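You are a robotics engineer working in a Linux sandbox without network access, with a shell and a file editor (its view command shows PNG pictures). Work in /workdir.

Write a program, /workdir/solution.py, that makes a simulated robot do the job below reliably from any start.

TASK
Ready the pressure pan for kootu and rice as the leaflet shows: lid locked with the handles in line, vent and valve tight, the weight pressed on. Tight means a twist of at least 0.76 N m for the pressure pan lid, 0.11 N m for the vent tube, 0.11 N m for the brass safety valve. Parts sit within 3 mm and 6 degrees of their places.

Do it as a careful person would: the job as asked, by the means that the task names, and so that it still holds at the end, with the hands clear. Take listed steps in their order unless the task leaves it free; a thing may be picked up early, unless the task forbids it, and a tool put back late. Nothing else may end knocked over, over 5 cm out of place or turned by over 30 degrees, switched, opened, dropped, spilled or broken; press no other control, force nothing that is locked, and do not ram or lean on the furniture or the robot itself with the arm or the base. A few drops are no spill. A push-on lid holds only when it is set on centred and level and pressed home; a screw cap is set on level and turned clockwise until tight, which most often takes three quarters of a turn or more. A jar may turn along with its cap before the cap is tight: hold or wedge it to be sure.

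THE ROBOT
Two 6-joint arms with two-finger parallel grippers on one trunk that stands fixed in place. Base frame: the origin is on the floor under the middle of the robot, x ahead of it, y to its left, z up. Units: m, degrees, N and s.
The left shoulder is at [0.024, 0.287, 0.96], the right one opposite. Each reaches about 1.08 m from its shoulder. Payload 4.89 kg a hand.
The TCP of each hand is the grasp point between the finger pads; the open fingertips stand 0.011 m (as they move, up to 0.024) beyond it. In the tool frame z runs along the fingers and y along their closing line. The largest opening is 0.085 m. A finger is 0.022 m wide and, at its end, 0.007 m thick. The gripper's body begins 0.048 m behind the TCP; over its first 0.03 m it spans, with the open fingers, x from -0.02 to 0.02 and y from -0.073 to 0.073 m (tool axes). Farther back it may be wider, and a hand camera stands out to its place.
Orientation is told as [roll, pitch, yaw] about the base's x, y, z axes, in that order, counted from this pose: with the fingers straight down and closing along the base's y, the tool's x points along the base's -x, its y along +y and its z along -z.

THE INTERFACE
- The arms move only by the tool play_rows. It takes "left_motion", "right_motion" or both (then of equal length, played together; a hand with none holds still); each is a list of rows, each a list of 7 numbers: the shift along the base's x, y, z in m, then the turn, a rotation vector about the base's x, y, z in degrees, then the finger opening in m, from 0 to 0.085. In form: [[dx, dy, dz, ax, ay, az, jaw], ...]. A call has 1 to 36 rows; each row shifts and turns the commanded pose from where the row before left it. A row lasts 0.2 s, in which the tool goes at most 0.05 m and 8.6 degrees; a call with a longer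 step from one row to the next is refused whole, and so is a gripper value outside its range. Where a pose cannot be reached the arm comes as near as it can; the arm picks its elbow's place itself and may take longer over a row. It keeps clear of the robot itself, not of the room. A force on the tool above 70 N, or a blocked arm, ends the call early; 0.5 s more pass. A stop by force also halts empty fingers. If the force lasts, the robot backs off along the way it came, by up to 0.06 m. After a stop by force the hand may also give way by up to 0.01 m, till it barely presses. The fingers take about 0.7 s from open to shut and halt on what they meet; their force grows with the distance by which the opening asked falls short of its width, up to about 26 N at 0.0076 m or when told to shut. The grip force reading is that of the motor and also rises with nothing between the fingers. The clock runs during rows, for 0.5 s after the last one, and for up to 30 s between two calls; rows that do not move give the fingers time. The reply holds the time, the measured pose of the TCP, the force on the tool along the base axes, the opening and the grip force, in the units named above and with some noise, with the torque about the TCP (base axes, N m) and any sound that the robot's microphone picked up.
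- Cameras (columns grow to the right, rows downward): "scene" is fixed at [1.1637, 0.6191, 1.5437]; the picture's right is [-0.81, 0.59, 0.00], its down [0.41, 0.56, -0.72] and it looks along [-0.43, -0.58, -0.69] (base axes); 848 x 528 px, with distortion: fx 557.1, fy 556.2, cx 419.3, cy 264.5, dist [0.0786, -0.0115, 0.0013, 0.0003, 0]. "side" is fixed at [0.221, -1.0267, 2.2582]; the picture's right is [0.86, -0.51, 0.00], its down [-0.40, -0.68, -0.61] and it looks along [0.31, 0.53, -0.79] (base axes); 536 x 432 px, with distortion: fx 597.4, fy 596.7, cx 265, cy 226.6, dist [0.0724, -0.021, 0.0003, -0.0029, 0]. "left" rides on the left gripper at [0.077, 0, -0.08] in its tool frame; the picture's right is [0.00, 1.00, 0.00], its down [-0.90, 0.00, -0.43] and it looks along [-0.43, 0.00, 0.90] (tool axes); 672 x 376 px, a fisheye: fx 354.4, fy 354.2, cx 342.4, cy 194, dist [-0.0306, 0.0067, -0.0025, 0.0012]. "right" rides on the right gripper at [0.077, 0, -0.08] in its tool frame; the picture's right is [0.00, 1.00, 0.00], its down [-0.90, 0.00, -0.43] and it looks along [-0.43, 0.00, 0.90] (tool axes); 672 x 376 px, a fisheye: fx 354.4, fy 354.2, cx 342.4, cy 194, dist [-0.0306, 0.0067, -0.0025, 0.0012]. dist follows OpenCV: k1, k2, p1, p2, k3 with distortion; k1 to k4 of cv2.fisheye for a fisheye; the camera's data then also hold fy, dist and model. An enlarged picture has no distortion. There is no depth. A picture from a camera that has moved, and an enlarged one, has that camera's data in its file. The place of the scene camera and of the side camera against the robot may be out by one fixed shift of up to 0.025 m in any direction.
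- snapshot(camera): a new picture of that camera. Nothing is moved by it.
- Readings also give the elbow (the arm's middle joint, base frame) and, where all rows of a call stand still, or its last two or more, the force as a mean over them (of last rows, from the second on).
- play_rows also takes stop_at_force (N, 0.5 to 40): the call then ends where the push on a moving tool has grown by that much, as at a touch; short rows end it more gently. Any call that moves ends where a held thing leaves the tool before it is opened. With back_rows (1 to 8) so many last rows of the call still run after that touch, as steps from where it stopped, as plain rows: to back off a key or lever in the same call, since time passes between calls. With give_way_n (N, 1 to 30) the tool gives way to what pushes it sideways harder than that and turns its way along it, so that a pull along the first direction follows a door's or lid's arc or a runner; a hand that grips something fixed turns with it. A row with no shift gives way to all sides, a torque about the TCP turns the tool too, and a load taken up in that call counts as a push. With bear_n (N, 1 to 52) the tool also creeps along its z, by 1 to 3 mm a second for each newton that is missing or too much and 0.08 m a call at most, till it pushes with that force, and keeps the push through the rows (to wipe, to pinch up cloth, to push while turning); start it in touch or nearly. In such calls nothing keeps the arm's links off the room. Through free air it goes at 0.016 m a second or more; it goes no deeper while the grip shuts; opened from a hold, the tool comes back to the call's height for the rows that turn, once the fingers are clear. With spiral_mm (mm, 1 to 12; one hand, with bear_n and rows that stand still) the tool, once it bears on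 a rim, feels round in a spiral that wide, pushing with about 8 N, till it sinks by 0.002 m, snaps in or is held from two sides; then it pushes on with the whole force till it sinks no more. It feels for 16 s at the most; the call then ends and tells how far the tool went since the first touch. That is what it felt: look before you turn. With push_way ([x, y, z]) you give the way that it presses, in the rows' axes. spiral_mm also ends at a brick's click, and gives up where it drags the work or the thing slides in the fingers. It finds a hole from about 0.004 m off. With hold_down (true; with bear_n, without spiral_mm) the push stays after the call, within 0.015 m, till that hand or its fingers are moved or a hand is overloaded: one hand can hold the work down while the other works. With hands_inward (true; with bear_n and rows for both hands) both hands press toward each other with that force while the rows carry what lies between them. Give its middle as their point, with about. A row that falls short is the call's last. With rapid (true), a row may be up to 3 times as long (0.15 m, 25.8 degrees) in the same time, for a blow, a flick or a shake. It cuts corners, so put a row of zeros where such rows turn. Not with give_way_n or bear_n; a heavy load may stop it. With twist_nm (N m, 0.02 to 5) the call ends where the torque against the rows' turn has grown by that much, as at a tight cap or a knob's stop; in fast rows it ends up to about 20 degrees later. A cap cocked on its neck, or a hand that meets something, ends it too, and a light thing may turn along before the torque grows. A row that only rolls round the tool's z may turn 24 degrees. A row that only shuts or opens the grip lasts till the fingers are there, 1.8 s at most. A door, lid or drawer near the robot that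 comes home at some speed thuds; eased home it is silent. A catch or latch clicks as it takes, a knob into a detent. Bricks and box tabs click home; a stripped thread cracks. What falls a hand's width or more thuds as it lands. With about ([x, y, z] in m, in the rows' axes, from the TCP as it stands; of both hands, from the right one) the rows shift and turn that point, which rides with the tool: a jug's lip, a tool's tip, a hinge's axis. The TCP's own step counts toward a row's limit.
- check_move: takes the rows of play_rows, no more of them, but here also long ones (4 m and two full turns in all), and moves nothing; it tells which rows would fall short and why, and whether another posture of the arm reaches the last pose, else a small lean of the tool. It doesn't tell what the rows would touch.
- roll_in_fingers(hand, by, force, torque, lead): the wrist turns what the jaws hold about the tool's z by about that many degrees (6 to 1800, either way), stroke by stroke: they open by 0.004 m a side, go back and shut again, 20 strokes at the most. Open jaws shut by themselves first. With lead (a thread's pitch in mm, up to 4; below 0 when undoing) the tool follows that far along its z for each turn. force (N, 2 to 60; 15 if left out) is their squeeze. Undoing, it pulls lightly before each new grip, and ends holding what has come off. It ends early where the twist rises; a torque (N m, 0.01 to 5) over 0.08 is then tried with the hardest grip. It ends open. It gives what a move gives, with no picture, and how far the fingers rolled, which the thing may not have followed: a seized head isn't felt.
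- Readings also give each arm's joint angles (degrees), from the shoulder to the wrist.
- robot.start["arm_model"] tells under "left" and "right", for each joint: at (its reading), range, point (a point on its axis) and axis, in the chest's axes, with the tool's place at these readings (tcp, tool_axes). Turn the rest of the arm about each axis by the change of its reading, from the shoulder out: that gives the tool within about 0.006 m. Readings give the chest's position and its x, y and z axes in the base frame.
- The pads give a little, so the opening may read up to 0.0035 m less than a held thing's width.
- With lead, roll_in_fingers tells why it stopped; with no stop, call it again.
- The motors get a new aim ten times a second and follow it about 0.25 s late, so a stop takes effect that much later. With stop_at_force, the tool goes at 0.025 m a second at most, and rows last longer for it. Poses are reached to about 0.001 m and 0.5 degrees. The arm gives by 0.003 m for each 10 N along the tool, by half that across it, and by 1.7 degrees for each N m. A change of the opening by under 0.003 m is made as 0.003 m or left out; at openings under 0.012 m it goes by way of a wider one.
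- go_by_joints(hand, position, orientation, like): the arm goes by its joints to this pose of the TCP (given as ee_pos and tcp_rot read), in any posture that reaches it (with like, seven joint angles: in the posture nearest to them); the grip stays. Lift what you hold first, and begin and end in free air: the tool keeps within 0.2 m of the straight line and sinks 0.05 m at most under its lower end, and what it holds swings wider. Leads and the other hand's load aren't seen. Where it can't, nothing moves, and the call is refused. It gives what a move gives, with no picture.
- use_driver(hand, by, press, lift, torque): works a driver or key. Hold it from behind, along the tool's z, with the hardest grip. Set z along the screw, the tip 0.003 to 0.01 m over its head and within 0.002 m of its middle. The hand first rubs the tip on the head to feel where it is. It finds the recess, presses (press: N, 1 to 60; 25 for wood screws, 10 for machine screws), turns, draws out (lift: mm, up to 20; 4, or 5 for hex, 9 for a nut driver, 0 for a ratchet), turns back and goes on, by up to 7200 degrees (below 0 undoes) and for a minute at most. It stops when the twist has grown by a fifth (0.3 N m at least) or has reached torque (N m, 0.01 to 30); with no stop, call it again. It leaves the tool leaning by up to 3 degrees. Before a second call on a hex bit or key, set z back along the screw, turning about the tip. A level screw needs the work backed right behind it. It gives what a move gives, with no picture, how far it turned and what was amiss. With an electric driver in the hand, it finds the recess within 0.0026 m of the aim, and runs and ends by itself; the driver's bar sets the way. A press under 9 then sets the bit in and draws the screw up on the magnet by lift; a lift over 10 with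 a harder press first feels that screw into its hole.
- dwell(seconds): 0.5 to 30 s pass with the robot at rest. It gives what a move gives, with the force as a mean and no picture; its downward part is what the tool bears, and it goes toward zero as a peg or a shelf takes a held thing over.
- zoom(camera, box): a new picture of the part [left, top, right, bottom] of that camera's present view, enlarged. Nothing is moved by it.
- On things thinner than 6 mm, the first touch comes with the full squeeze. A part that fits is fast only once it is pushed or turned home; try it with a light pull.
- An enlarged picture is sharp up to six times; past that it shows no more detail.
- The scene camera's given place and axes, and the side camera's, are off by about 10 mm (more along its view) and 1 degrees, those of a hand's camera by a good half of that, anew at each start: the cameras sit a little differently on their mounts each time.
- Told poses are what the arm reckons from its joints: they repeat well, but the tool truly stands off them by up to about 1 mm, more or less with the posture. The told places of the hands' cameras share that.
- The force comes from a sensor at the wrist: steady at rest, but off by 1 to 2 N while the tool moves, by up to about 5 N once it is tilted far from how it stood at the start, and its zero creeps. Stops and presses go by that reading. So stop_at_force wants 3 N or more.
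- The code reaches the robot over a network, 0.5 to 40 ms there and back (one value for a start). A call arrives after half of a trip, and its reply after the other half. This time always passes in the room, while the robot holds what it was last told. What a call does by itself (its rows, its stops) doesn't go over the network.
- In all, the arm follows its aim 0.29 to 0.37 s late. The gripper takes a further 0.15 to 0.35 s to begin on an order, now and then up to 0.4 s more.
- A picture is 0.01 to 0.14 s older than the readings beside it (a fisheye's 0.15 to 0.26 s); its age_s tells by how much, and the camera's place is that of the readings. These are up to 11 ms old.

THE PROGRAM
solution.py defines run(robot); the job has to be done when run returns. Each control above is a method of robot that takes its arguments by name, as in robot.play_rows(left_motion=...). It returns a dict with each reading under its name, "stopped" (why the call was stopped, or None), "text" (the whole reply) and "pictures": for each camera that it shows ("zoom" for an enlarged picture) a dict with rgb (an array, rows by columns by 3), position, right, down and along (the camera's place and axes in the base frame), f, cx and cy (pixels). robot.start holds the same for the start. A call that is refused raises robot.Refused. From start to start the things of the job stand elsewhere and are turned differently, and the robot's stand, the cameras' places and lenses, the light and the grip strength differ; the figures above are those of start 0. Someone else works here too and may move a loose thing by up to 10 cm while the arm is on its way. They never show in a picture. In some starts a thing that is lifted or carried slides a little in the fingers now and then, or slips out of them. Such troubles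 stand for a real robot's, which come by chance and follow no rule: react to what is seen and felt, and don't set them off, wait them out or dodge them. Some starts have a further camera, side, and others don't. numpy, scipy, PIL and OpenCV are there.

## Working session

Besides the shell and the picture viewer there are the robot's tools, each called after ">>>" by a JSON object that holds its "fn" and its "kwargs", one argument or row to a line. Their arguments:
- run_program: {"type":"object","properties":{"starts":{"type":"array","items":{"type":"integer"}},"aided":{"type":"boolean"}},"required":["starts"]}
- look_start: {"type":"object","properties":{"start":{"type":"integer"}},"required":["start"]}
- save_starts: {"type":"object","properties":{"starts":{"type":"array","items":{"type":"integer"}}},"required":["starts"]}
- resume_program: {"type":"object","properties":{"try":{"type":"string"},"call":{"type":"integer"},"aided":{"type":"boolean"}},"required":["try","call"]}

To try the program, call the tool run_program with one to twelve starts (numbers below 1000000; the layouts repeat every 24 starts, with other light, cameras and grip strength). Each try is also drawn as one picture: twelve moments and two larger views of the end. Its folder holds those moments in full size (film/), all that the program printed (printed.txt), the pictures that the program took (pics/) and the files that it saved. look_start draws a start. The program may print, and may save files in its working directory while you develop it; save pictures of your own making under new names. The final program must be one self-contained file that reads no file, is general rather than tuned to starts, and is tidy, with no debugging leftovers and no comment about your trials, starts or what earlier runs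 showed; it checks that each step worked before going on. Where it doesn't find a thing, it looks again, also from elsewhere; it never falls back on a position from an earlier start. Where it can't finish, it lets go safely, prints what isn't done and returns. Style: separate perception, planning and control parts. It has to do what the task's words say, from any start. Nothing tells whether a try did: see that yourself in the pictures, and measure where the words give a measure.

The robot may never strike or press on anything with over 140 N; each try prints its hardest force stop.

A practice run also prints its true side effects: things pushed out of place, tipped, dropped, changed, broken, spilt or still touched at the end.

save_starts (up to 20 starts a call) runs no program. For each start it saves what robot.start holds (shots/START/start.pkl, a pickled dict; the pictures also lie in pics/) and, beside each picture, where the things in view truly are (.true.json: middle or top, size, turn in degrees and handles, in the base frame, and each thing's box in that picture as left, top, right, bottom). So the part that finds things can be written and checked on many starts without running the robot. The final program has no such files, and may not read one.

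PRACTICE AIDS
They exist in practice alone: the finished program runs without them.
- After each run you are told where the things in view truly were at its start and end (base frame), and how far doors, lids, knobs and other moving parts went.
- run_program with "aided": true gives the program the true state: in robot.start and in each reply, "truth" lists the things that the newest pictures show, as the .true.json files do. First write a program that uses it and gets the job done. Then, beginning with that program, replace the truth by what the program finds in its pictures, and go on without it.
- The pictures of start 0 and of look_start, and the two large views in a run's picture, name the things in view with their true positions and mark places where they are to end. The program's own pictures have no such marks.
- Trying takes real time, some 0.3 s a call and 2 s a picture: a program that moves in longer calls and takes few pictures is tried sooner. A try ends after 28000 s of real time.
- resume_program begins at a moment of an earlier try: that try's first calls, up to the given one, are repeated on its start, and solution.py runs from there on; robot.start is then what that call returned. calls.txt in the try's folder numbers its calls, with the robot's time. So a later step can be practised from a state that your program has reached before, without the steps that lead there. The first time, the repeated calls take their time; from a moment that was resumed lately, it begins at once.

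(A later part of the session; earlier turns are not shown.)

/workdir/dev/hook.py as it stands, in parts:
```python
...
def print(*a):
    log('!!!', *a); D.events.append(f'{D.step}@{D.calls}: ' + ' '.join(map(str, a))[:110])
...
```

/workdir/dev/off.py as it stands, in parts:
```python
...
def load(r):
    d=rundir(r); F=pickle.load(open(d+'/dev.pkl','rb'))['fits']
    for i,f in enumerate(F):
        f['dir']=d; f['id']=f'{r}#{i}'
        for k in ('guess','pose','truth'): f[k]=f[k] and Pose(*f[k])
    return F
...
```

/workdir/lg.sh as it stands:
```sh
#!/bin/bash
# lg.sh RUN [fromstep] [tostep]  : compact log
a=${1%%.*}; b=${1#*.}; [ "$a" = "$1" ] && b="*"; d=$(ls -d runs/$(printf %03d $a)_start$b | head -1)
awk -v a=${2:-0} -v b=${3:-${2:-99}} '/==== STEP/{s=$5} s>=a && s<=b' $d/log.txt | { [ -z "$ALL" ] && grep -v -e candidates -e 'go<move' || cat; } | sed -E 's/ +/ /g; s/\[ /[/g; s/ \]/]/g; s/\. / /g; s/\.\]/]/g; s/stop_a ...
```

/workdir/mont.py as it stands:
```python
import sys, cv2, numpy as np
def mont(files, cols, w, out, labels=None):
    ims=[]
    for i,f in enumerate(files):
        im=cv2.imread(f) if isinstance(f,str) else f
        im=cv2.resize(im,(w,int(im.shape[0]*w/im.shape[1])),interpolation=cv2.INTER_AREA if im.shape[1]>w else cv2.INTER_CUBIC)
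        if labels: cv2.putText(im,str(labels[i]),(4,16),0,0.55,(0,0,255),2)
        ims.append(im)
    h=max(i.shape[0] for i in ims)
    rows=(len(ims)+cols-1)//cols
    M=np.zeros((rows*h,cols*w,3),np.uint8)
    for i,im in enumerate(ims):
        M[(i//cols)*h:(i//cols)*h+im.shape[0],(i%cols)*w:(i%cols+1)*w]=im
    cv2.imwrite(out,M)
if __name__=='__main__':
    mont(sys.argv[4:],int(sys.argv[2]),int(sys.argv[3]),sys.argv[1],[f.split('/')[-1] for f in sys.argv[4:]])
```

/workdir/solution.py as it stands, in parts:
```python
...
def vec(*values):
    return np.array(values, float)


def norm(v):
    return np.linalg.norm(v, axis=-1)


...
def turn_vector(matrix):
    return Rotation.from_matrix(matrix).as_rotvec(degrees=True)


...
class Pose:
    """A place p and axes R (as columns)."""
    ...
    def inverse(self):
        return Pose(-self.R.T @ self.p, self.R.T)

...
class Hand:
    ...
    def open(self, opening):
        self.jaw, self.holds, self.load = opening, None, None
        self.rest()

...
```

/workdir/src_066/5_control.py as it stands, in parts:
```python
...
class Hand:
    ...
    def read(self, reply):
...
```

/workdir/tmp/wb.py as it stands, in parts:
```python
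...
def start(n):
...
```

View /workdir/runs/066_start541/film.png

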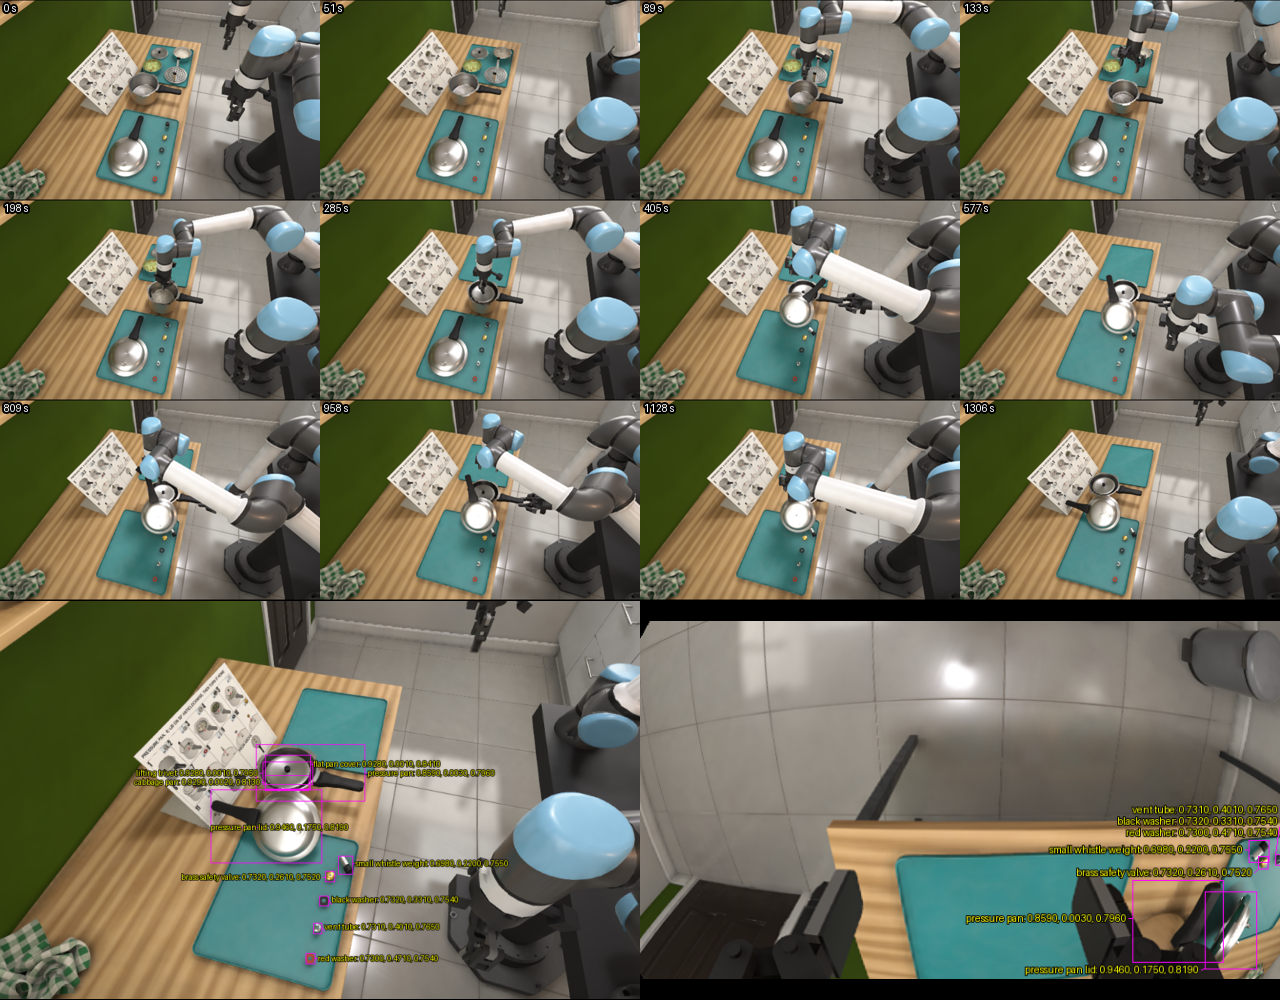

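View /workdir/runs/066_start542/film.png

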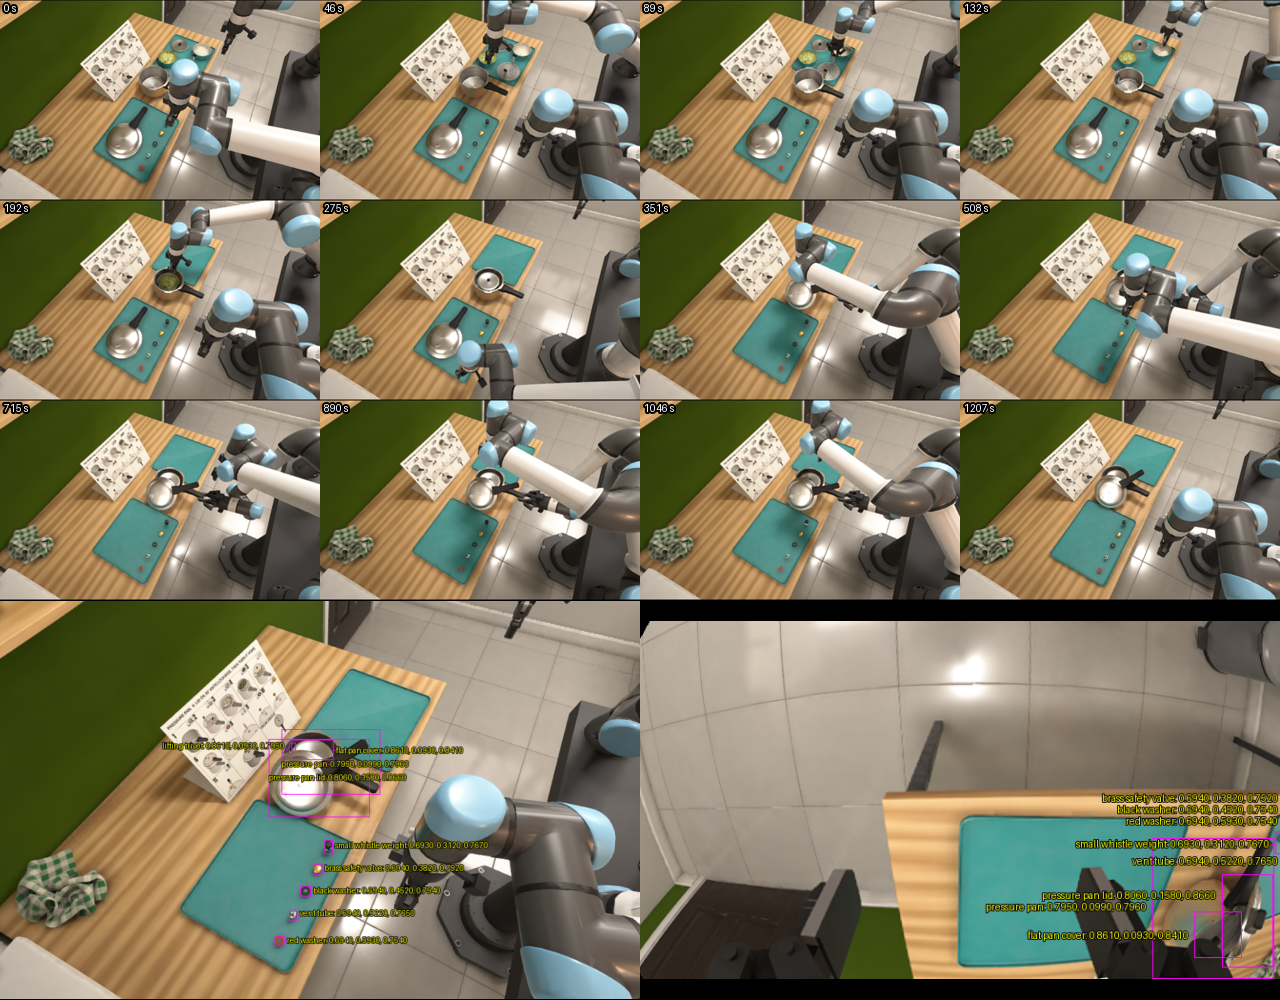

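```bash
cd /workdir; for d in runs/0{24,25,26,30,32,35,41,43,50,57}*; do [ -f $d/log.txt ] && grep -E '^\[[0-9]+ [0-9]+s\] (L|R|!!!) ' $d/log.txt | grep -B3 "slipped out" | python3 -c "
import sys,re
L=[l for l in sys.stdin.read().split('\n')]
for i,l in enumerate(L):
    if 'slipped out' in l and 'Stopped' not in l:
        o=[]
        for p in L[max(0,i-2):i]:
            m=re.match(r'\[(\d+) (\d+)s\] . (\S+).*?\[([^\]]*)\] \[([^\]]*)\] (w\S+) F \[([^\]]*)\] T \[[^\]]*\](.*)',p)
            if m: o.append(f'{m[2]}s {m[3][:12]} '+','.join('%d'%float(x) for x in m[4].split())+' '+m[6]+' '+re.sub(r'=>.*','',m[8]).replace('stopped','').replace('the held thing','').strip()[6:44])
        print('${d#runs/}'.replace('_start','.'),re.search(r'the (.*) slipped',l)[1][:7],' | '.join(o))
"; done | sort -k2,2 | cut -c1-170
```

```text
025.110 cabbage 175s shut<grasp 890,-208,799 w4.1  | 176s go<rise 890,-208,824 w0.0  in row 5 (right hand):  left the tool
025.69 cabbage 200s go<rise 936,-308,823 w2.8  | 202s go<move 934,-305,955 w0.0  in row 7 (right hand):  left the tool
041.409 cabbage 224s shut<grasp 939,-364,796 w4.1  | 225s go<rise 940,-363,821 w0.0  in row 5 (right hand):  left the tool
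041.411 cabbage 269s go<rise 942,-300,821 w4.0  | 270s go<move 939,-300,920 w0.0  in row 5 (right hand):  left the tool
043.428 cabbage 203s go<rise 896,-264,822 w3.7  | 206s go<move 828,-89,953 w0.0  in row 14 (right hand):  left the too
043.430 cabbage 201s go<rise 935,-357,821 w3.6  | 203s go<move 915,-324,954 w0.0  in row 8 (right hand):  left the tool
050.504 cabbage 213s go<rise 940,-365,821 w4.0  | 215s go<move 941,-365,944 w0.0  in row 6 (right hand):  left the tool
050.515 cabbage 210s go<rise 926,-361,822 w4.0  | 212s go<move 925,-361,937 w0.0  in row 6 (right hand):  left the tool
057.508 cabbage 171s go<rise 898,-408,821 w3.8  | 173s go<move 898,-408,948 w0.0  in row 6 (right hand):  left the tool
026.138 cover 244s shut<grasp 819,-427,779 w17.9  | 245s go<rise 819,-427,804 w0.0  in row 5 (right hand):  left the tool
032.287 cover 284s go<rise 940,-368,805 w18.0  | 286s go<move 927,-326,906 w0.0  in row 8 (right hand):  left the tool
035.301 cover 238s shut<grasp 937,-410,780 w18.0  | 240s go<rise 937,-410,804 w0.0  in row 5 (right hand):  left the tool
041.417 cover 220s go<rise 869,-315,804 w18.0  | 222s go<move 865,-301,906 w0.0  in row 7 (right hand):  left the tool
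024.60 lid 406s go<rise 847,512,826 w58.3  | 408s go<move 846,500,934 w0.0  in row 6 (left hand):  left the tool;
024.60 lid 427s go<rise 848,520,827 w58.3  | 429s go<move 848,519,919 w0.0  in row 5 (left hand):  left the tool;
024.60 lid 449s go<rise 849,526,827 w58.3  | 451s go<move 849,526,928 w0.0  in row 5 (left hand):  left the tool;
024.68 lid 345s go<rise 846,455,827 w58.5  | 346s go<move 846,456,917 w33.2  in row 4 (left hand):  left the tool;
025.111 lid 376s go<rise 802,364,827 w58.4  | 378s go<move 802,363,934 w0.0  in row 6 (left hand):  left the tool;
025.69 lid 376s go<set_down 823,37,925 w58.8  | 377s lower_to<set 822,37,918 w17.2  in row 3 (left hand):  left the tool;
026.139 lid 350s go<rise 838,423,825 w58.5  | 354s go<move 818,26,926 w41.3  in row 23 (left hand):  left the tool
035.284 lid 320s go<rise 847,455,825 w58.4  | 322s go<move 846,454,936 w41.6  in row 6 (left hand):  left the tool;
041.408 lid 366s go<rise 898,364,826 w58.3  | 368s go<move 897,364,910 w0.0  in row 4 (left hand):  left the tool;
041.411 lid 514s go<rise 890,490,826 w58.3  | 516s go<move 871,449,935 w0.0  in row 8 (left hand):  left the tool;
041.413 lid 378s go<rise 796,404,826 w58.4  | 379s go<move 797,404,902 w6.4  in row 4 (left hand):  left the tool;
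043.430 lid 405s go<rise 893,366,826 w58.3  | 407s go<move 893,366,910 w0.0  in row 4 (left hand):  left the tool;
050.512 lid 382s go<rise 901,400,826 w58.5  | 386s go<move 819,23,936 w3.6  in row 19 (left hand):  left the tool
024.70 rice pa 147s go<rise 762,-546,824 w3.6  | 149s go<move 762,-542,954 w0.0  in row 7 (right hand):  left the tool
032.276 rice pa 141s go<rise 699,-395,823 w4.0  | 142s go<move 699,-390,955 w0.0  in row 7 (right hand):  left the tool
043.430 safety  700s go<rise 734,204,796 w23.9  | 702s go<move 734,204,936 w0.0  in row 6 (left hand):  left the tool;
057.506 safety  649s go<rise 785,-68,926 w25.1  | 651s go<move 788,-69,958 w0.0  in row 6 (left hand):  left the tool;
024.60 trivet 106s shut<grasp 719,-95,853 w22.1  | 107s go<rise 719,-95,878 w0.0  in row 5 (right hand):  left the tool
035.112 trivet 108s go<rise 769,-155,879 w22.1  | 110s go<move 770,-155,986 w0.0  in row 5 (right hand):  left the tool
035.307 trivet 90s go<rise 712,-157,878 w22.1  | 91s go<move 712,-151,993 w0.0  in row 6 (right hand):  left the tool
041.411 trivet 108s go<rise 769,-152,879 w22.0  | 110s go<move 764,-126,994 w0.0  in row 8 (right hand):  left the tool
024.70 weight 804s shut<grasp 735,135,796 w21.2  | 805s go<rise 735,135,821 w0.0  in row 5 (left hand):  left the tool;
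035.112 weight 849s shut<grasp 736,174,795 w22.1  | 850s go<rise 736,174,820 w0.0  in row 5 (left hand):  left the tool;
```

```bash
cd /workdir; cp solution.py tmp/solution_066.py; cat > tmp/lidslide.py <<'EOF'
import sys; sys.path.insert(0,'dev')
from off import *
for d in sorted(glob.glob('runs/0[2345]*_start*')):
    try: F=pickle.load(open(d+'/dev.pkl','rb'))['fits']
    except Exception: continue
    for f in F:
        if f['kind']=='held_pose' and f['shape']=='LID':
            g,p=Pose(*f['guess']),Pose(*f['pose']); r=g.inverse()@p
            pin=vec(-0.025,0,0.045); s=(r@pin-pin)*1000; t=turn_vector(r.R)
            if norm(s)>2 or norm(t)>2.5 or f['e']<.45: print(d[5:],s,t,'%.2f'%f['e'],'w%.1f'%(f['views'][0]['opening']*1000))
            else: print('.',end='')
EOF
python3 tmp/lidslide.py; echo; TQ=1 ALL=1 ./lg.sh 25.69 8 8 | grep -v '#' | cut -c1-200 | head -14;  TQ=1 ALL=1 ./lg.sh 57.520 8 8 | grep -v '#' | cut -c1-200 | head -14
```

```text
........................024_start52 [-0.19 -1.02 -2.22] [-0.01  0.43  0.39] 0.41 w58.4
......024_start68 [-0.13 -0.63 -2.16] [ 0.8  1.8 -0.2] 0.54 w58.5
..........025_start69 [ 0.16  0.03 -3.03] [ 1.26  1.93 -0.24] 0.62 w58.8
........026_start132 [ 0.3  -0.25 -2.59] [ 0.42  1.94 -0.15] 0.59 w58.8
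........................035_start307 [ 0.28 -0.92 -2.69] [-0.09  1.9   0.6 ] 0.54 w58.5
.041_start409 [-0.01 -0.86 -2.3 ] [-0.54  1.32 -0.57] 0.40 w58.8
........041_start417 [ 0.16 -0.24 -4.43] [0.58 2.37 0.5 ] 0.63 w58.8
.....................................
[161 350s] ==== STEP 8 the lid set on
[162 355s] L go<move [782.7 23.4 1019.2] [0.3 -0.1 -0.2] w85.2 F [0.2 -0.5 0.2] T [0.01, 0.07, -0.02] 
[164 359s] L go<move [869.7 393.4 943] [-0.3 -0.2 3] w85.2 F [0.1 -0 0.2] T [-0.04, -0.05, 0.01] 
[166 362s] L go<move [887.5 424.6 830.4] [0.2 0.2 3.8] w75.2 F [0.2 -0.4 0.4] T [0.04, 0.0, -0.02] 
[168 364s] L lower_to<grasp {sf: 4.0} [888.1 423.4 801.9] [0.2 0.2 3.8] w75.2 F [0.1 -0.5 0.4] T [0.05, 0.0, 0.02] 
[169 366s] L shut<grasp [888.2 423.5 802.2] [0.3 0.2 3.8] w58.4 F [0.1 -0.5 1] T [0.07, 0.0, 0.06] => TRIVET[802 23 745] y-2 t0 LID[891.5 397.3 744] y-86 t0
[170 368s] L go<rise [888.5 424.2 826.8] [0.3 0.2 3.8] w58.4 F [0 -0.3 -4.2] T [0.28, 0.01, -0.03] => LID[891.5 398.3 768] y-86 t0
[171 373s] L go<move [821.5 36.9 925] [0.1 0.2 -61.4] w58.8 F [0.2 -0.3 -4.1] T [0.1, -0.15, 0.0] => LID[800.4 23.3 860] y-151 t2
[173 376s] L go<set_down [823 37.5 925.2] [-1.6 1.6 -62] w58.8 F [-0.2 -0.5 -3.8] T [0.2, -0.2, -0.02] => TRIVET[802 23 745] y-1 t0 LID[801 24.3 863] y-152 t2
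[174 377s] L lower_to<set_down {sf: 5.0} [822.2 37.5 918.8] [-2 1.4 -62] w17.2 F [0.1 -0.7 -0.2] T [0.07, 0.02, -0.01] {stopped: stopped in row 3 (left hand): the held thing left the tool; the command
[174 377s] !!! Trouble: the lid slipped out of the fingers.
[175 379s] L open<recover [822.2 37.4 918.7] [-2 1.3 -62] w26.0 F [0 -0.4 -0] T [0.04, 0.02, -0.04] 
[176 380s] L go<rise [822.2 37.6 958.6] [-2 1.3 -62] w26.0 F [0.2 -0.4 -0.1] T [0.05, 0.05, -0.01] 
[177 382s] L go<move [821.2 38.1 1036.2] [-2 1.4 -62] w85.2 F [0 -0.4 0.1] T [0.04, 0.02, -0.02] {left hand out of reach, approached as fa: row 3 (row 3: joint 3 at its end (1 is at the shoulder); sho
[155 340s] ==== STEP 8 the lid set on
[156 344s] L go<move [862.9 376.2 943.1] [0.2 0.1 0.9] w85.2 F [-0.5 -0.3 -0.2] T [0.03, -0.12, 0.0] => RICE[797 22 752] y-86 t0
[158 348s] L go<move [777.7 23.3 1019.8] [0.1 -0.4 0] w85.2 F [0 -0.1 -0.3] T [-0.03, 0.01, 0.0] => RICE[797 23 752] y-86 t0
[160 352s] L go<move [878.1 378.7 941.8] [-0.4 0.1 -0.5] w85.2 F [0.3 0 -0.3] T [0.01, -0.04, 0.02] => TRIVET[797 24 745] y0 t0
[162 355s] L go<move [896.4 403.8 830.3] [0.3 -0.1 -0.5] w75.2 F [-0.1 -0.4 -0.3] T [0.04, -0.02, 0.02] 
[164 357s] L lower_to<grasp {sf: 4.0} [896.8 403.2 801.3] [0.3 -0.1 -0.5] w75.2 F [-0.2 0.1 0] T [-0.01, -0.04, 0.0] 
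[165 360s] L shut<grasp [896.9 403.3 802.2] [0.2 -0.1 -0.6] w58.4 F [-0 -0.1 1.9] T [-0.37, -0.01, 0.1] => PAN[796.6 23 740] y-180 t0 LID[897 379.5 744] y-90 t0
[166 361s] L go<rise [896.6 403.5 826.3] [0.3 0.1 -0.6] w58.4 F [-0 -0.1 -5] T [0.24, 0.0, -0.03] => LID[897 379.5 767] y-90 t0
[167 366s] L go<move [819.2 33.3 925.2] [0 -0.4 -60.7] w58.4 F [-0.2 -0.2 -4.5] T [0.14, -0.24, 0.01] => LID[797.9 21.2 866] y-150 t0
[169 368s] L go<set_down [818.3 33.4 925.5] [0.7 0.5 -60.7] w58.4 F [-0 -0.3 -4.2] T [0.18, -0.17, 0.0] => LID[796.9 22.2 866] y-150 t1
[170 370s] L lower_to<set_down {sf: 5.0} [819.2 33.5 912.2] [0.7 0.5 -60.7] w58.4 F [0 -0.6 -4] T [0.2, -0.2, 0.02] => LID[797.9 22.2 853] y-150 t1
[171 372s] L lower_to<set_down {sf: 4.0} [818.5 34.3 903.9] [0.3 0.4 -60.7] w58.4 F [3 0.4 -5] T [0.07, 0.07, -0.04] {stopped: touch} => LID[796.9 23.2 845] y-150 t0
[172 375s] L swivel<carry_lid {bear_n: 10} [820.2 30.5 903.6] [0.4 0.2 -70.2] w58.4 F [1.1 2.9 5.9] T [-0.08, 0.13, 0.28] => PAN[796.6 22 740] y-180 t0 LID[797.6 22.1 845] y-160 t0
[173 377s] L open<leave [820.2 30.5 903.6] [0.3 0.2 -70.2] w72.0 F [-0.3 0.3 -1] T [-0.03, 0.0, -0.01] => LID[796.6 22.1 845] y-160 t0
```

```bash
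cd /workdir; cat > dev/x8.py <<'EOF'
import numpy as np
np.set_printoptions(precision=1, suppress=True, linewidth=200)
def show(robot, r, tag):
    s = robot.snapshot(camera='left')
    t = [t for t in s['truth'] if t['name'] == 'pressure pan lid']
    p = np.array(r['left_ee_pos']) * 1000
    print(tag, '%.1f' % r['clock'], p, 'w%.1f' % (r['left_grip_width'] * 1000), 'ff', r['left_finger_force'], 'F', r['left_force'], 'T', r['left_wrist_torque'],
          t and (np.array(t[0]['centre']) * 1000 - p, t[0].get('tilt')), (r.get('stopped') or '')[:50])
def run(robot):
    show(robot, robot.start, 'start')
    for k in range(3):
        show(robot, robot.play_rows(left_motion=[[0] * 7] * 8), 'rest')
    for k in range(4):
        show(robot, robot.play_rows(left_motion=[[0, 0, 0.027, 0, 0, 0, 0]]), 'up')
    for k in range(4):
        show(robot, robot.play_rows(left_motion=[[-0.005, -0.025, 0, 0, 0, -4, 0]] * 2), 'across')
EOF
cp dev/x8.py solution.py
```

```text
(no output)
```

>>> {"fn": "resume_program", "kwargs": {
  "try": "066_start541",
  "call": 166,
  "aided": true
}}

```text
start 541: the program ran to its end; ended at 385 s after 23 calls; force stops 0; side effects: small cooker is still touched; small lid is still touched; picture: runs/067_start541/film.png
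truly, at the start (base frame, m): pressure pan middle [0.862, 0.0, 0.796], turned -180.0 degrees; lifting trivet middle [0.77, -0.216, 0.794], turned -89.0 degrees; rice pan middle [0.765, -0.414, 0.766], turned -89.0 degrees; cabbage pan middle [0.943, -0.23, 0.766], turned -89.0 degrees; flat pan cover middle [0.938, -0.41, 0.755], turned -89.0 degrees; red washer middle [0.731, 0.47, 0.754], turned -89.0 degrees; black washer middle [0.733, 0.33, 0.754], turned -89.0 degrees; pressure pan lid middle [0.893, 0.333, 0.769], turned -89.0 degrees; vent tube middle [0.732, 0.4, 0.765], turned -89.0 degrees; brass safety valve middle [0.734, 0.26, 0.752], turned -89.0 degrees; small whistle weight middle [0.735, 0.19, 0.767], turned -89.0 degrees
truly, at the end (base frame, m): pressure pan middle [0.735, 0.031, 0.796], turned 178.0 degrees; lifting trivet middle [0.801, 0.029, 0.795], turned -2.0 degrees; rice pan middle [0.802, 0.029, 0.774], turned -91.0 degrees; cabbage pan middle [0.802, 0.03, 0.813], turned -90.0 degrees; flat pan cover middle [0.801, 0.03, 0.841], turned -91.0 degrees; red washer middle [0.731, 0.47, 0.754], turned -89.0 degrees; black washer middle [0.733, 0.33, 0.754], turned -89.0 degrees; pressure pan lid middle [0.805, 0.146, 0.901], turned -121.0 degrees; vent tube middle [0.732, 0.4, 0.765], turned -89.0 degrees; brass safety valve middle [0.734, 0.26, 0.752], turned -89.0 degrees; small whistle weight middle [0.735, 0.19, 0.767], turned -89.0 degrees; teal tray middle [0.843, 0.331, 0.748], turned -89.0 degrees; leaflet middle [1.165, -0.017, 0.873], turned -98.0 degrees
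start 370.4 [892.2 421.6 826.2] w58.4 ff 42.8 F [-0.9, -0.2, -5.2] T [0.25, -0.13, -0.01] (array([  0.8, -89.6, -34.2]), 0) 
rest 372.7 [892.3 421.6 826.2] w58.4 ff 42.3 F [-0.8, 0.0, -5.3] T [0.22, -0.12, -0.02] (array([  0.7, -89.6, -34.2]), 0) 
rest 375.0 [892.3 421.6 826.2] w58.4 ff 43.0 F [-0.6, -0.3, -5.0] T [0.27, -0.08, -0.01] (array([  0.7, -89.6, -34.2]), 0) 
rest 377.3 [892.3 421.6 826.2] w58.4 ff 42.6 F [-0.7, -0.1, -5.3] T [0.24, -0.11, -0.01] (array([  0.7, -89.6, -34.2]), 0) 
up 378.2 [891.9 421.4 853.4] w58.4 ff 42.9 F [-0.2, 0.7, -4.8] T [0.12, -0.01, -0.03] (array([  0.1, -89.4, -33.4]), 0) 
up 379.1 [892.3 420.9 881.1] w58.4 ff 42.5 F [-0.5, 0.9, -5.2] T [0.08, -0.05, -0.02] (array([  0.7, -88.9, -34.1]), 0) 
up 380.0 [892.3 421.2 907.8] w58.4 ff 42.8 F [-0.4, 0.1, -5.4] T [0.2, -0.06, -0.03] (array([  0.7, -89.2, -33.8]), 0) 
up 380.9 [892.7 421.6 934.4] w58.4 ff 42.1 F [-0.7, 0.6, -5.1] T [0.14, -0.09, -0.01] (array([  0.3, -89.6, -33.4]), 0) 
across 382.1 [882.4 371.7 935.2] w58.4 ff 42.3 F [-0.3, 0.2, -4.4] T [0.19, -0.05, 0.0] (array([-11.4, -88.7, -34.2]), 0) 
across 383.2 [872.6 321.9 935. ] w58.4 ff 42.7 F [-0.9, 1.0, -5.5] T [0.05, -0.16, -0.01] (array([-23.6, -85.9, -34. ]), 0) 
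across 384.3 [862.2 271.7 935. ] w58.4 ff 42.8 F [-0.2, 1.0, -4.8] T [0.05, -0.12, 0.01] (array([-35.2, -81.7, -34. ]), 0) 
across 385.4 [852.3 221.9 935.1] w58.4 ff 42.8 F [-0.7, 1.0, -4.4] T [0.05, -0.19, 0.0] (array([-47.3, -75.9, -34.1]), 0)
```

>>> {"fn": "resume_program", "kwargs": {
  "try": "066_start542",
  "call": 158,
  "aided": true
}}

```text
start 542: the program ran to its end; ended at 361 s after 23 calls; force stops 0; side effects: small cooker is still touched; small lid is still touched; picture: runs/068_start542/film.png
truly, at the start (base frame, m): pressure pan middle [0.805, 0.102, 0.796], turned 177.0 degrees; lifting trivet middle [0.719, -0.12, 0.794], turned -92.0 degrees; rice pan middle [0.702, -0.318, 0.766], turned -92.0 degrees; cabbage pan middle [0.891, -0.145, 0.766], turned -92.0 degrees; flat pan cover middle [0.874, -0.324, 0.755], turned -92.0 degrees; red washer middle [0.694, 0.578, 0.754], turned -93.0 degrees; black washer middle [0.687, 0.438, 0.754], turned -93.0 degrees; pressure pan lid middle [0.847, 0.431, 0.769], turned -93.0 degrees; vent tube middle [0.69, 0.508, 0.765], turned -93.0 degrees; brass safety valve middle [0.684, 0.368, 0.752], turned -93.0 degrees; small whistle weight middle [0.68, 0.298, 0.767], turned -93.0 degrees; teal tray middle [0.797, 0.433, 0.748], turned -93.0 degrees; teal tray middle [0.793, -0.221, 0.746], turned -92.0 degrees
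truly, at the end (base frame, m): pressure pan middle [0.715, 0.079, 0.796], turned 176.0 degrees; lifting trivet middle [0.782, 0.075, 0.795], turned 176.0 degrees; rice pan middle [0.781, 0.076, 0.774], turned -97.0 degrees; cabbage pan middle [0.781, 0.076, 0.813], turned -97.0 degrees; flat pan cover middle [0.782, 0.075, 0.841], turned -96.0 degrees; red washer middle [0.694, 0.578, 0.754], turned -93.0 degrees; black washer middle [0.687, 0.438, 0.754], turned -93.0 degrees; pressure pan lid middle [0.76, 0.247, 0.9], turned -125.0 degrees; vent tube middle [0.69, 0.508, 0.765], turned -93.0 degrees; brass safety valve middle [0.684, 0.368, 0.752], turned -93.0 degrees; small whistle weight middle [0.681, 0.298, 0.767], turned -93.0 degrees; teal tray middle [0.797, 0.433, 0.748], turned -93.0 degrees; leaflet middle [1.123, 0.095, 0.873], turned -94.0 degrees; teal tray middle [0.793, -0.221, 0.746], turned -92.0 degrees
start 346.5 [852.6 521.2 825.9] w58.5 ff 24.5 F [0.2, 0.5, -3.9] T [0.13, 0.02, 0.01] (array([ -5.6, -89.2, -33.9]), 0) 
rest 348.8 [852.7 521.3 825.8] w58.5 ff 24.6 F [0.2, 0.4, -4.1] T [0.16, 0.02, 0.01] (array([ -5.7, -89.3, -33.8]), 0) 
rest 351.1 [852.7 521.3 825.8] w58.5 ff 24.8 F [0.4, 0.7, -4.4] T [0.11, 0.05, 0.01] (array([ -5.7, -89.3, -33.8]), 0) 
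rest 353.4 [852.7 521.3 825.8] w58.5 ff 24.6 F [0.1, 0.2, -4.3] T [0.18, 0.0, 0.01] (array([ -5.7, -89.3, -33.8]), 0) 
up 354.3 [852.8 521.6 852.5] w58.5 ff 24.5 F [-0.2, 0.2, -4.8] T [0.2, -0.05, 0.02] (array([ -4.8, -89.6, -33.5]), 0) 
up 355.2 [852.2 520.9 879.4] w58.5 ff 25.4 F [0.1, 0.2, -4.7] T [0.2, -0.01, 0.01] (array([ -5.2, -89.9, -33.4]), 0) 
up 356.1 [852.8 521.3 906.2] w58.5 ff 24.8 F [0.0, 0.3, -4.6] T [0.17, -0.03, 0.01] (array([ -4.8, -89.3, -33.2]), 0) 
up 357.0 [852.3 521.4 933.3] w58.5 ff 24.6 F [0.1, 0.0, -4.5] T [0.22, 0.0, 0.0] (array([ -5.3, -89.4, -33.3]), 0) 
across 358.1 [842.9 471.3 933.1] w58.5 ff 24.4 F [0.0, 0.5, -4.0] T [0.15, -0.05, 0.01] (array([-17.9, -88.3, -33.1]), 0) 
across 359.1 [832.5 421.  934. ] w58.5 ff 24.3 F [0.2, 1.2, -3.8] T [0.05, -0.04, 0.0] (array([-29.5, -85. , -34. ]), 0) 
across 360.2 [822.6 370.7 933.8] w58.5 ff 24.8 F [0.3, 0.6, -3.6] T [0.1, -0.06, 0.01] (array([-41.6, -79.7, -33.8]), 0) 
across 361.3 [812.2 320.8 933.7] w58.5 ff 24.8 F [0.1, 0.9, -4.2] T [0.04, -0.12, 0.01] (array([-52.2, -73.8, -33.7]), 0)
```

```bash
cd /workdir; python3 - <<'EOF'
s=open('dev/x8.py').read()
s=s[:s.index('def run')]+'''def run(robot):
    show(robot, robot.start, 'start')
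    row=[(0.819-0.892)/14,(0.043-0.4216)/14,0,0,0,-63/14,0]
    show(robot, robot.play_rows(left_motion=[[0, 0, 0.0273, 0, 0, 0, 0]]*4+[row]*6), 'up')
    for k in range(8):
        show(robot, robot.play_rows(left_motion=[row]), 'across')
'''
open('solution.py','w').write(s)
EOF
sed -n '/^def path_rows/,/^def [a-z_]*(.*):$/p' src/4_planning.py
```

```text
def path_rows(start, yaw, waypoints, stride, sweep):
    """The steps (shift, turn) along the waypoints, eased in and out on each stretch."""
    rows, here, last = [], posture(start, yaw), start
    for waypoint in waypoints:
        change = posture(waypoint) - here
        length = max(norm(change[:3]) / stride, (norm(change[3:6]) + abs(change[6])) / sweep)
        shares = np.r_[0.5, np.ones(int(length)), 0.5] if length > 0.5 else np.ones(1)
        for share in np.cumsum(shares) / shares.sum():
            pose = pose_of(here + share * change)
            rows.append(np.r_[pose.p - last.p, turn_vector(pose.R @ last.R.T)])
            last = pose
        here = here + change
    return rows


def levelled(shape, pose):
```

>>> {"fn": "resume_program", "kwargs": {
  "try": "066_start541",
  "call": 166,
  "aided": true
}}

```text
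start 541: the program ran to its end; ended at 381 s after 19 calls; force stops 0; side effects: small cooker is still touched; small lid is still touched; picture: runs/069_start541/film.png
truly, at the start (base frame, m): pressure pan middle [0.862, 0.0, 0.796], turned -180.0 degrees; lifting trivet middle [0.77, -0.216, 0.794], turned -89.0 degrees; rice pan middle [0.765, -0.414, 0.766], turned -89.0 degrees; cabbage pan middle [0.943, -0.23, 0.766], turned -89.0 degrees; flat pan cover middle [0.938, -0.41, 0.755], turned -89.0 degrees; red washer middle [0.731, 0.47, 0.754], turned -89.0 degrees; black washer middle [0.733, 0.33, 0.754], turned -89.0 degrees; pressure pan lid middle [0.893, 0.333, 0.769], turned -89.0 degrees; vent tube middle [0.732, 0.4, 0.765], turned -89.0 degrees; brass safety valve middle [0.734, 0.26, 0.752], turned -89.0 degrees; small whistle weight middle [0.735, 0.19, 0.767], turned -89.0 degrees
truly, at the end (base frame, m): pressure pan middle [0.735, 0.031, 0.796], turned 178.0 degrees; lifting trivet middle [0.801, 0.029, 0.795], turned -2.0 degrees; cabbage pan middle [0.802, 0.03, 0.813], turned -90.0 degrees; flat pan cover middle [0.801, 0.029, 0.841], turned -91.0 degrees; red washer middle [0.731, 0.47, 0.754], turned -89.0 degrees; black washer middle [0.733, 0.33, 0.754], turned -89.0 degrees; pressure pan lid middle [0.741, 0.003, 0.902], turned -152.0 degrees; vent tube middle [0.732, 0.4, 0.765], turned -89.0 degrees; brass safety valve middle [0.734, 0.26, 0.752], turned -89.0 degrees; small whistle weight middle [0.735, 0.19, 0.767], turned -89.0 degrees; teal tray middle [0.843, 0.331, 0.748], turned -89.0 degrees; leaflet middle [1.165, -0.017, 0.873], turned -98.0 degrees; teal tray middle [0.85, -0.312, 0.746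], turned -89.0 degrees
start 370.4 [892.2 421.6 826.2] w58.4 ff 42.8 F [-0.9, -0.2, -5.2] T [0.25, -0.13, -0.01] (array([  0.8, -89.6, -34.2]), 0) 
up 373.3 [861.7 259.2 935.7] w58.4 ff 42.4 F [-0.7, 0.4, -5.0] T [0.16, -0.18, 0.02] (array([-40.7, -80.2, -33.7]), 0) 
across 374.2 [856.2 232.7 935.4] w58.4 ff 42.5 F [-0.2, 0.6, -4.8] T [0.09, -0.13, 0.0] (array([-46.2, -76.7, -33.4]), 0) 
across 375.1 [850.7 204.9 935.9] w58.4 ff 42.6 F [-1.1, 0.9, -5.3] T [0.06, -0.26, 0.0] (array([-51.7, -71.9, -33.9]), 0) 
across 376.0 [845.8 178.2 936.2] w58.4 ff 42.7 F [0.1, 1.1, -4.7] T [0.02, -0.12, 0.0] (array([-57.8, -68.2, -34.2]), 0) 
across 376.9 [840.5 151.6 936.3] w58.4 ff 42.8 F [-0.3, 0.1, -5.1] T [0.14, -0.18, 0.0] (array([-62.5, -63.6, -33.3]), 0) 
across 377.8 [835.  124.2 935.6] w58.4 ff 42.7 F [-0.2, 0.6, -4.7] T [0.05, -0.18, 0.01] (array([-68. , -58.2, -33.6]), 0) 
across 378.7 [830.4  97.1 936. ] w58.4 ff 42.6 F [-0.8, 0.9, -4.4] T [-0.02, -0.27, 0.0] (array([-72.4, -53.1, -33. ]), 0) 
across 379.6 [825.3  70.  936.3] w58.4 ff 43.0 F [-0.6, 0.8, -5.1] T [-0.01, -0.25, 0.0] (array([-75.3, -47. , -33.3]), 0) 
across 380.5 [820.   43.5 935.3] w58.4 ff 42.4 F [-0.6, 0.4, -4.6] T [0.03, -0.28, 0.01] (array([-79. , -40.5, -33.3]), 0)
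```

```bash
cd /workdir; python3 - <<'EOF'
s=open('dev/x8.py').read()
s=s[:s.index('def run')]+'''def run(robot):
    if robot.start['clock']>372:
        print(robot.start['text'][:1500]); show(robot, robot.start, 'start'); return
    def ease(d,n): 
        sh=np.r_[.5,np.ones(n),.5]; return [[*map(float,np.array(d)*x/sh.sum()),0.] for x in sh]
    show(robot, robot.play_rows(left_motion=ease([0,0,.1093,0,0,0],3)+ease([.823-.8922,.041-.4216,0,0,0,-63],12)+ease([0,0,-.01,0,0,0],0)+[[0]*7]*2), 'move')
    for k in range(6):
        g=(-1)**k
        show(robot, robot.play_rows(left_motion=ease([0,0,.01,0,0,0],0)+ease([g*.07,g*.38,0,0,0,g*63],12)+ease([0,0,-.01,0,0,0],0)+[[0]*7]*2), 'move')
'''
open('solution.py','w').write(s)
EOF
```

```text
(no output)
```

>>> {"fn": "resume_program", "kwargs": {
  "try": "066_start541",
  "call": 166,
  "aided": true
}}

```text
start 541: the program ran to its end; ended at 403 s after 14 calls; force stops 0; side effects: small cooker is still touched; picture: runs/070_start541/film.png
truly, at the start (base frame, m): pressure pan middle [0.862, 0.0, 0.796], turned -180.0 degrees; lifting trivet middle [0.77, -0.216, 0.794], turned -89.0 degrees; rice pan middle [0.765, -0.414, 0.766], turned -89.0 degrees; cabbage pan middle [0.943, -0.23, 0.766], turned -89.0 degrees; flat pan cover middle [0.938, -0.41, 0.755], turned -89.0 degrees; red washer middle [0.731, 0.47, 0.754], turned -89.0 degrees; black washer middle [0.733, 0.33, 0.754], turned -89.0 degrees; pressure pan lid middle [0.893, 0.333, 0.769], turned -89.0 degrees; vent tube middle [0.732, 0.4, 0.765], turned -89.0 degrees; brass safety valve middle [0.734, 0.26, 0.752], turned -89.0 degrees; small whistle weight middle [0.735, 0.19, 0.767], turned -89.0 degrees
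truly, at the end (base frame, m): pressure pan middle [0.734, 0.03, 0.796], turned 178.0 degrees; lifting trivet middle [0.801, 0.029, 0.795], turned -2.0 degrees; cabbage pan middle [0.802, 0.03, 0.813], turned -90.0 degrees; flat pan cover middle [0.801, 0.029, 0.841], turned -91.0 degrees; red washer middle [0.731, 0.47, 0.754], turned -89.0 degrees; black washer middle [0.733, 0.33, 0.754], turned -89.0 degrees; pressure pan lid middle [0.822, 0.159, 0.851], turned -143.0 degrees; vent tube middle [0.732, 0.4, 0.765], turned -89.0 degrees; brass safety valve middle [0.734, 0.26, 0.752], turned -89.0 degrees; small whistle weight middle [0.718, 0.18, 0.767], turned -90.0 degrees; teal tray middle [0.843, 0.331, 0.748], turned -89.0 degrees; leaflet middle [1.165, -0.017, 0.873], turned -98.0 degrees
move 374.4 [838.1 121.1 936.6] w0.0 ff 16.9 F [-0.9, 0.7, -0.1] T [-0.11, -0.12, -0.01] (array([-16.1,  36.9, -84.6]), 35) stopped in row 16 (left hand): the held thing left
move 379.2 [908.5 501.2 936.2] w0.0 ff 32.7 F [-0.8, 0.3, 0.3] T [-0.05, -0.13, 0.0] (array([ -86.5, -343.2,  -84.2]), 35) 
move 383.9 [838.  120.9 936.5] w0.0 ff 32.4 F [-0.8, 0.9, -0.3] T [-0.15, -0.11, 0.0] (array([-16. ,  37.1, -84.5]), 35) 
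move 388.6 [908.8 501.1 936.6] w0.0 ff 32.7 F [-0.1, 0.8, -0.4] T [-0.1, -0.01, 0.03] (array([ -86.8, -342.1,  -84.6]), 35) 
move 393.3 [838.3 120.8 936.7] w0.0 ff 32.3 F [-0.1, 0.4, -0.4] T [-0.06, -0.03, 0.0] (array([-16.3,  38.2, -84.7]), 35) 
move 398.0 [908.3 501.2 936.4] w0.0 ff 32.1 F [-1.1, 0.6, -0.2] T [-0.1, -0.16, 0.01] (array([ -86.3, -342.2,  -84.4]), 35) 
move 402.7 [838.1 121.1 937. ] w0.0 ff 32.8 F [-0.3, 0.2, -0.1] T [-0.04, -0.03, 0.01] (array([-16.1,  37.9, -86. ]), 35)
```

>>> {"fn": "resume_program", "kwargs": {
  "try": "066_start541",
  "call": 167,
  "aided": true
}}

```text
start 541: the program ran to its end; ended at 375 s after 1 calls; force stops 0; side effects: small cooker is still touched; small lid is still touched; picture: runs/071_start541/film.png
truly, at the start (base frame, m): pressure pan middle [0.862, 0.0, 0.796], turned -180.0 degrees; lifting trivet middle [0.77, -0.216, 0.794], turned -89.0 degrees; rice pan middle [0.765, -0.414, 0.766], turned -89.0 degrees; cabbage pan middle [0.943, -0.23, 0.766], turned -89.0 degrees; flat pan cover middle [0.938, -0.41, 0.755], turned -89.0 degrees; red washer middle [0.731, 0.47, 0.754], turned -89.0 degrees; black washer middle [0.733, 0.33, 0.754], turned -89.0 degrees; pressure pan lid middle [0.893, 0.333, 0.769], turned -89.0 degrees; vent tube middle [0.732, 0.4, 0.765], turned -89.0 degrees; brass safety valve middle [0.734, 0.26, 0.752], turned -89.0 degrees; small whistle weight middle [0.735, 0.19, 0.767], turned -89.0 degrees
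truly, at the end (base frame, m): pressure pan middle [0.735, 0.03, 0.796], turned 179.0 degrees; lifting trivet middle [0.801, 0.029, 0.795], turned -2.0 degrees; cabbage pan middle [0.802, 0.03, 0.813], turned -90.0 degrees; flat pan cover middle [0.801, 0.029, 0.841], turned -91.0 degrees; red washer middle [0.731, 0.47, 0.754], turned -89.0 degrees; black washer middle [0.733, 0.33, 0.754], turned -89.0 degrees; pressure pan lid middle [0.744, -0.002, 0.892], turned -151.0 degrees; vent tube middle [0.732, 0.4, 0.765], turned -89.0 degrees; brass safety valve middle [0.734, 0.26, 0.752], turned -89.0 degrees; small whistle weight middle [0.735, 0.19, 0.767], turned -89.0 degrees; teal tray middle [0.843, 0.331, 0.748], turned -89.0 degrees; leaflet middle [1.165, -0.017, 0.873], turned -98.0 degrees; teal tray middle [0.85, -0.312, 0.746], turned -89.0 degrees
clock: 375.5
left_ee_pos: [0.8235, 0.04, 0.9251]
left_tcp_rot: [-0.4, -0.1, -61.6]
left_force: [-1.3, 0.3, -5.3]
left_mean force: [-0.61, 0.48, -5.05]
left_wrist_torque: [0.08, -0.38, 0.01]
left_grip_width: 0.0584
left_finger_force: 42.8
left_joint angles: [17.3, 55.9, 0.0, 38.5, 94.2, 89.7, -44.3]
left_elbow: [0.3939, 0.308, 1.198]
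right_ee_pos: [0.572, 0.0348, 0.8353]
right_tcp_rot: [-0.1, -70.1, -1.4]
right_force: [0.1, -0.6, 0.7]
right_mean force: [-0.41, 0.12, 1.6]
right_wrist_torque: [0.17, -0.15, 0.12]
right_grip_width: 0.0317
right_finger_force: 43.0
right_joint angles: [44.0, 55.7, 0.0, 105.3, 223.7, 132.1, 19.1]
right_elbow: [0.3079, -0.171, 1.1992]
left joints allow a turn about the tool's z of: [130.0, -220.0]
chest position: [0.0002, 0.0001, 0.96]
chest axes: [[1.0, 0.0, -0.0001], [0.0, 1.0, 0.0], [0.0001, 0.0, 1.0]]
start 375.5 [823.5  40.  925.1] w58.4 ff 42.8 F [-1.3, 0.3, -5.3] T [0.08, -0.38, 0.01] (array([-79.5, -42. , -33.1]), 0)
```

```bash
cd /workdir; cat > dev/x9.py <<'EOF'
import numpy as np
np.set_printoptions(precision=1, suppress=True, linewidth=200)
def ease(d,n):
    sh=np.r_[.5,np.ones(n),.5]; return [[*map(float,np.array(d)*x/sh.sum()),0.] for x in sh]
def run(robot):
    N=NROWS
    r=robot.play_rows(left_motion=ease([0,0,.1,0,0,0],3)); out=[]
    for k in range(COUNT):
        g=-(-1)**k
        r=robot.play_rows(left_motion=ease([0,0,.01,0,0,0],0)+ease([g*DX,g*DY,0,0,0,g*61],N)+ease([0,0,-.01,0,0,0],0)+[[0]*7]*2)
        o='%.1f'%(r['left_grip_width']*1000)
        if k%4==3 or r['stopped']:
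            t=[t for t in robot.snapshot(camera='left')['truth'] if t['name']=='pressure pan lid']
            if t: o+='(%.0f t%s)'%((t[0]['centre'][2]-r['left_ee_pos'][2])*1000,t[0].get('tilt'))
        out.append(o)
        if r['stopped']: out.append(r['stopped'][:60]+str(r['left_ee_pos'])); break
    print(len(out),'ff',robot.start['left_finger_force'],*out)
EOF
(cat dev/x9.py; echo "NROWS=12; COUNT=40; DX=.075; DY=.37") > solution.py
```

```text
(no output)
```

>>> {"fn": "resume_program", "kwargs": {
  "try": "057_start520",
  "call": 166,
  "aided": true
}}

```text
start 520: the program ran to its end; ended at 477 s after 33 calls; force stops 0; side effects: small cooker is still touched; picture: runs/072_start520/film.png
truly, at the start (base frame, m): pressure pan middle [0.85, 0.001, 0.796], turned -179.0 degrees; lifting trivet middle [0.772, -0.22, 0.794], turned -89.0 degrees; rice pan middle [0.766, -0.418, 0.766], turned -89.0 degrees; cabbage pan middle [0.945, -0.234, 0.766], turned -89.0 degrees; flat pan cover middle [0.939, -0.414, 0.755], turned -89.0 degrees; red washer middle [0.737, 0.455, 0.754], turned -90.0 degrees; black washer middle [0.737, 0.315, 0.754], turned -90.0 degrees; pressure pan lid middle [0.897, 0.316, 0.769], turned -90.0 degrees; vent tube middle [0.737, 0.385, 0.765], turned -90.0 degrees; brass safety valve middle [0.737, 0.245, 0.752], turned -90.0 degrees; small whistle weight middle [0.737, 0.175, 0.767], turned -90.0 degrees; teal tray middle [0.852, -0.316, 0.746], turned -89.0 degrees
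truly, at the end (base frame, m): pressure pan middle [0.73, 0.023, 0.796], turned -179.0 degrees; lifting trivet middle [0.797, 0.025, 0.795], turned 1.0 degrees; rice pan middle [0.797, 0.024, 0.774], turned -86.0 degrees; cabbage pan middle [0.797, 0.025, 0.813], turned -86.0 degrees; flat pan cover middle [0.797, 0.024, 0.841], turned -88.0 degrees; red washer middle [0.738, 0.454, 0.754], turned -90.0 degrees; black washer middle [0.737, 0.315, 0.754], turned -90.0 degrees; pressure pan lid middle [0.889, 0.282, 0.769], turned -91.0 degrees; vent tube middle [0.737, 0.385, 0.765], turned -90.0 degrees; brass safety valve middle [0.737, 0.244, 0.752], turned -90.0 degrees; small whistle weight middle [0.737, 0.175, 0.767], turned -90.0 degrees; teal tray middle [0.847, 0.314, 0.748], turned -90.0 degrees
26 ff 37.9 58.4 58.4 58.4 58.4(-33 t0) 58.4 58.4 58.4 58.4(-35 t0) 58.4 58.4 58.8 58.8(-44 t3) 58.8 58.8 58.8 58.8(-44 t3) 58.8 58.8 58.8 58.8(-45 t3) 58.8 58.8 58.8 58.8(-44 t4) 0.0(-167 t0) stopped in row 6 (left hand): the held thing left the tool; [0.8825, 0.3319, 0.936]
```

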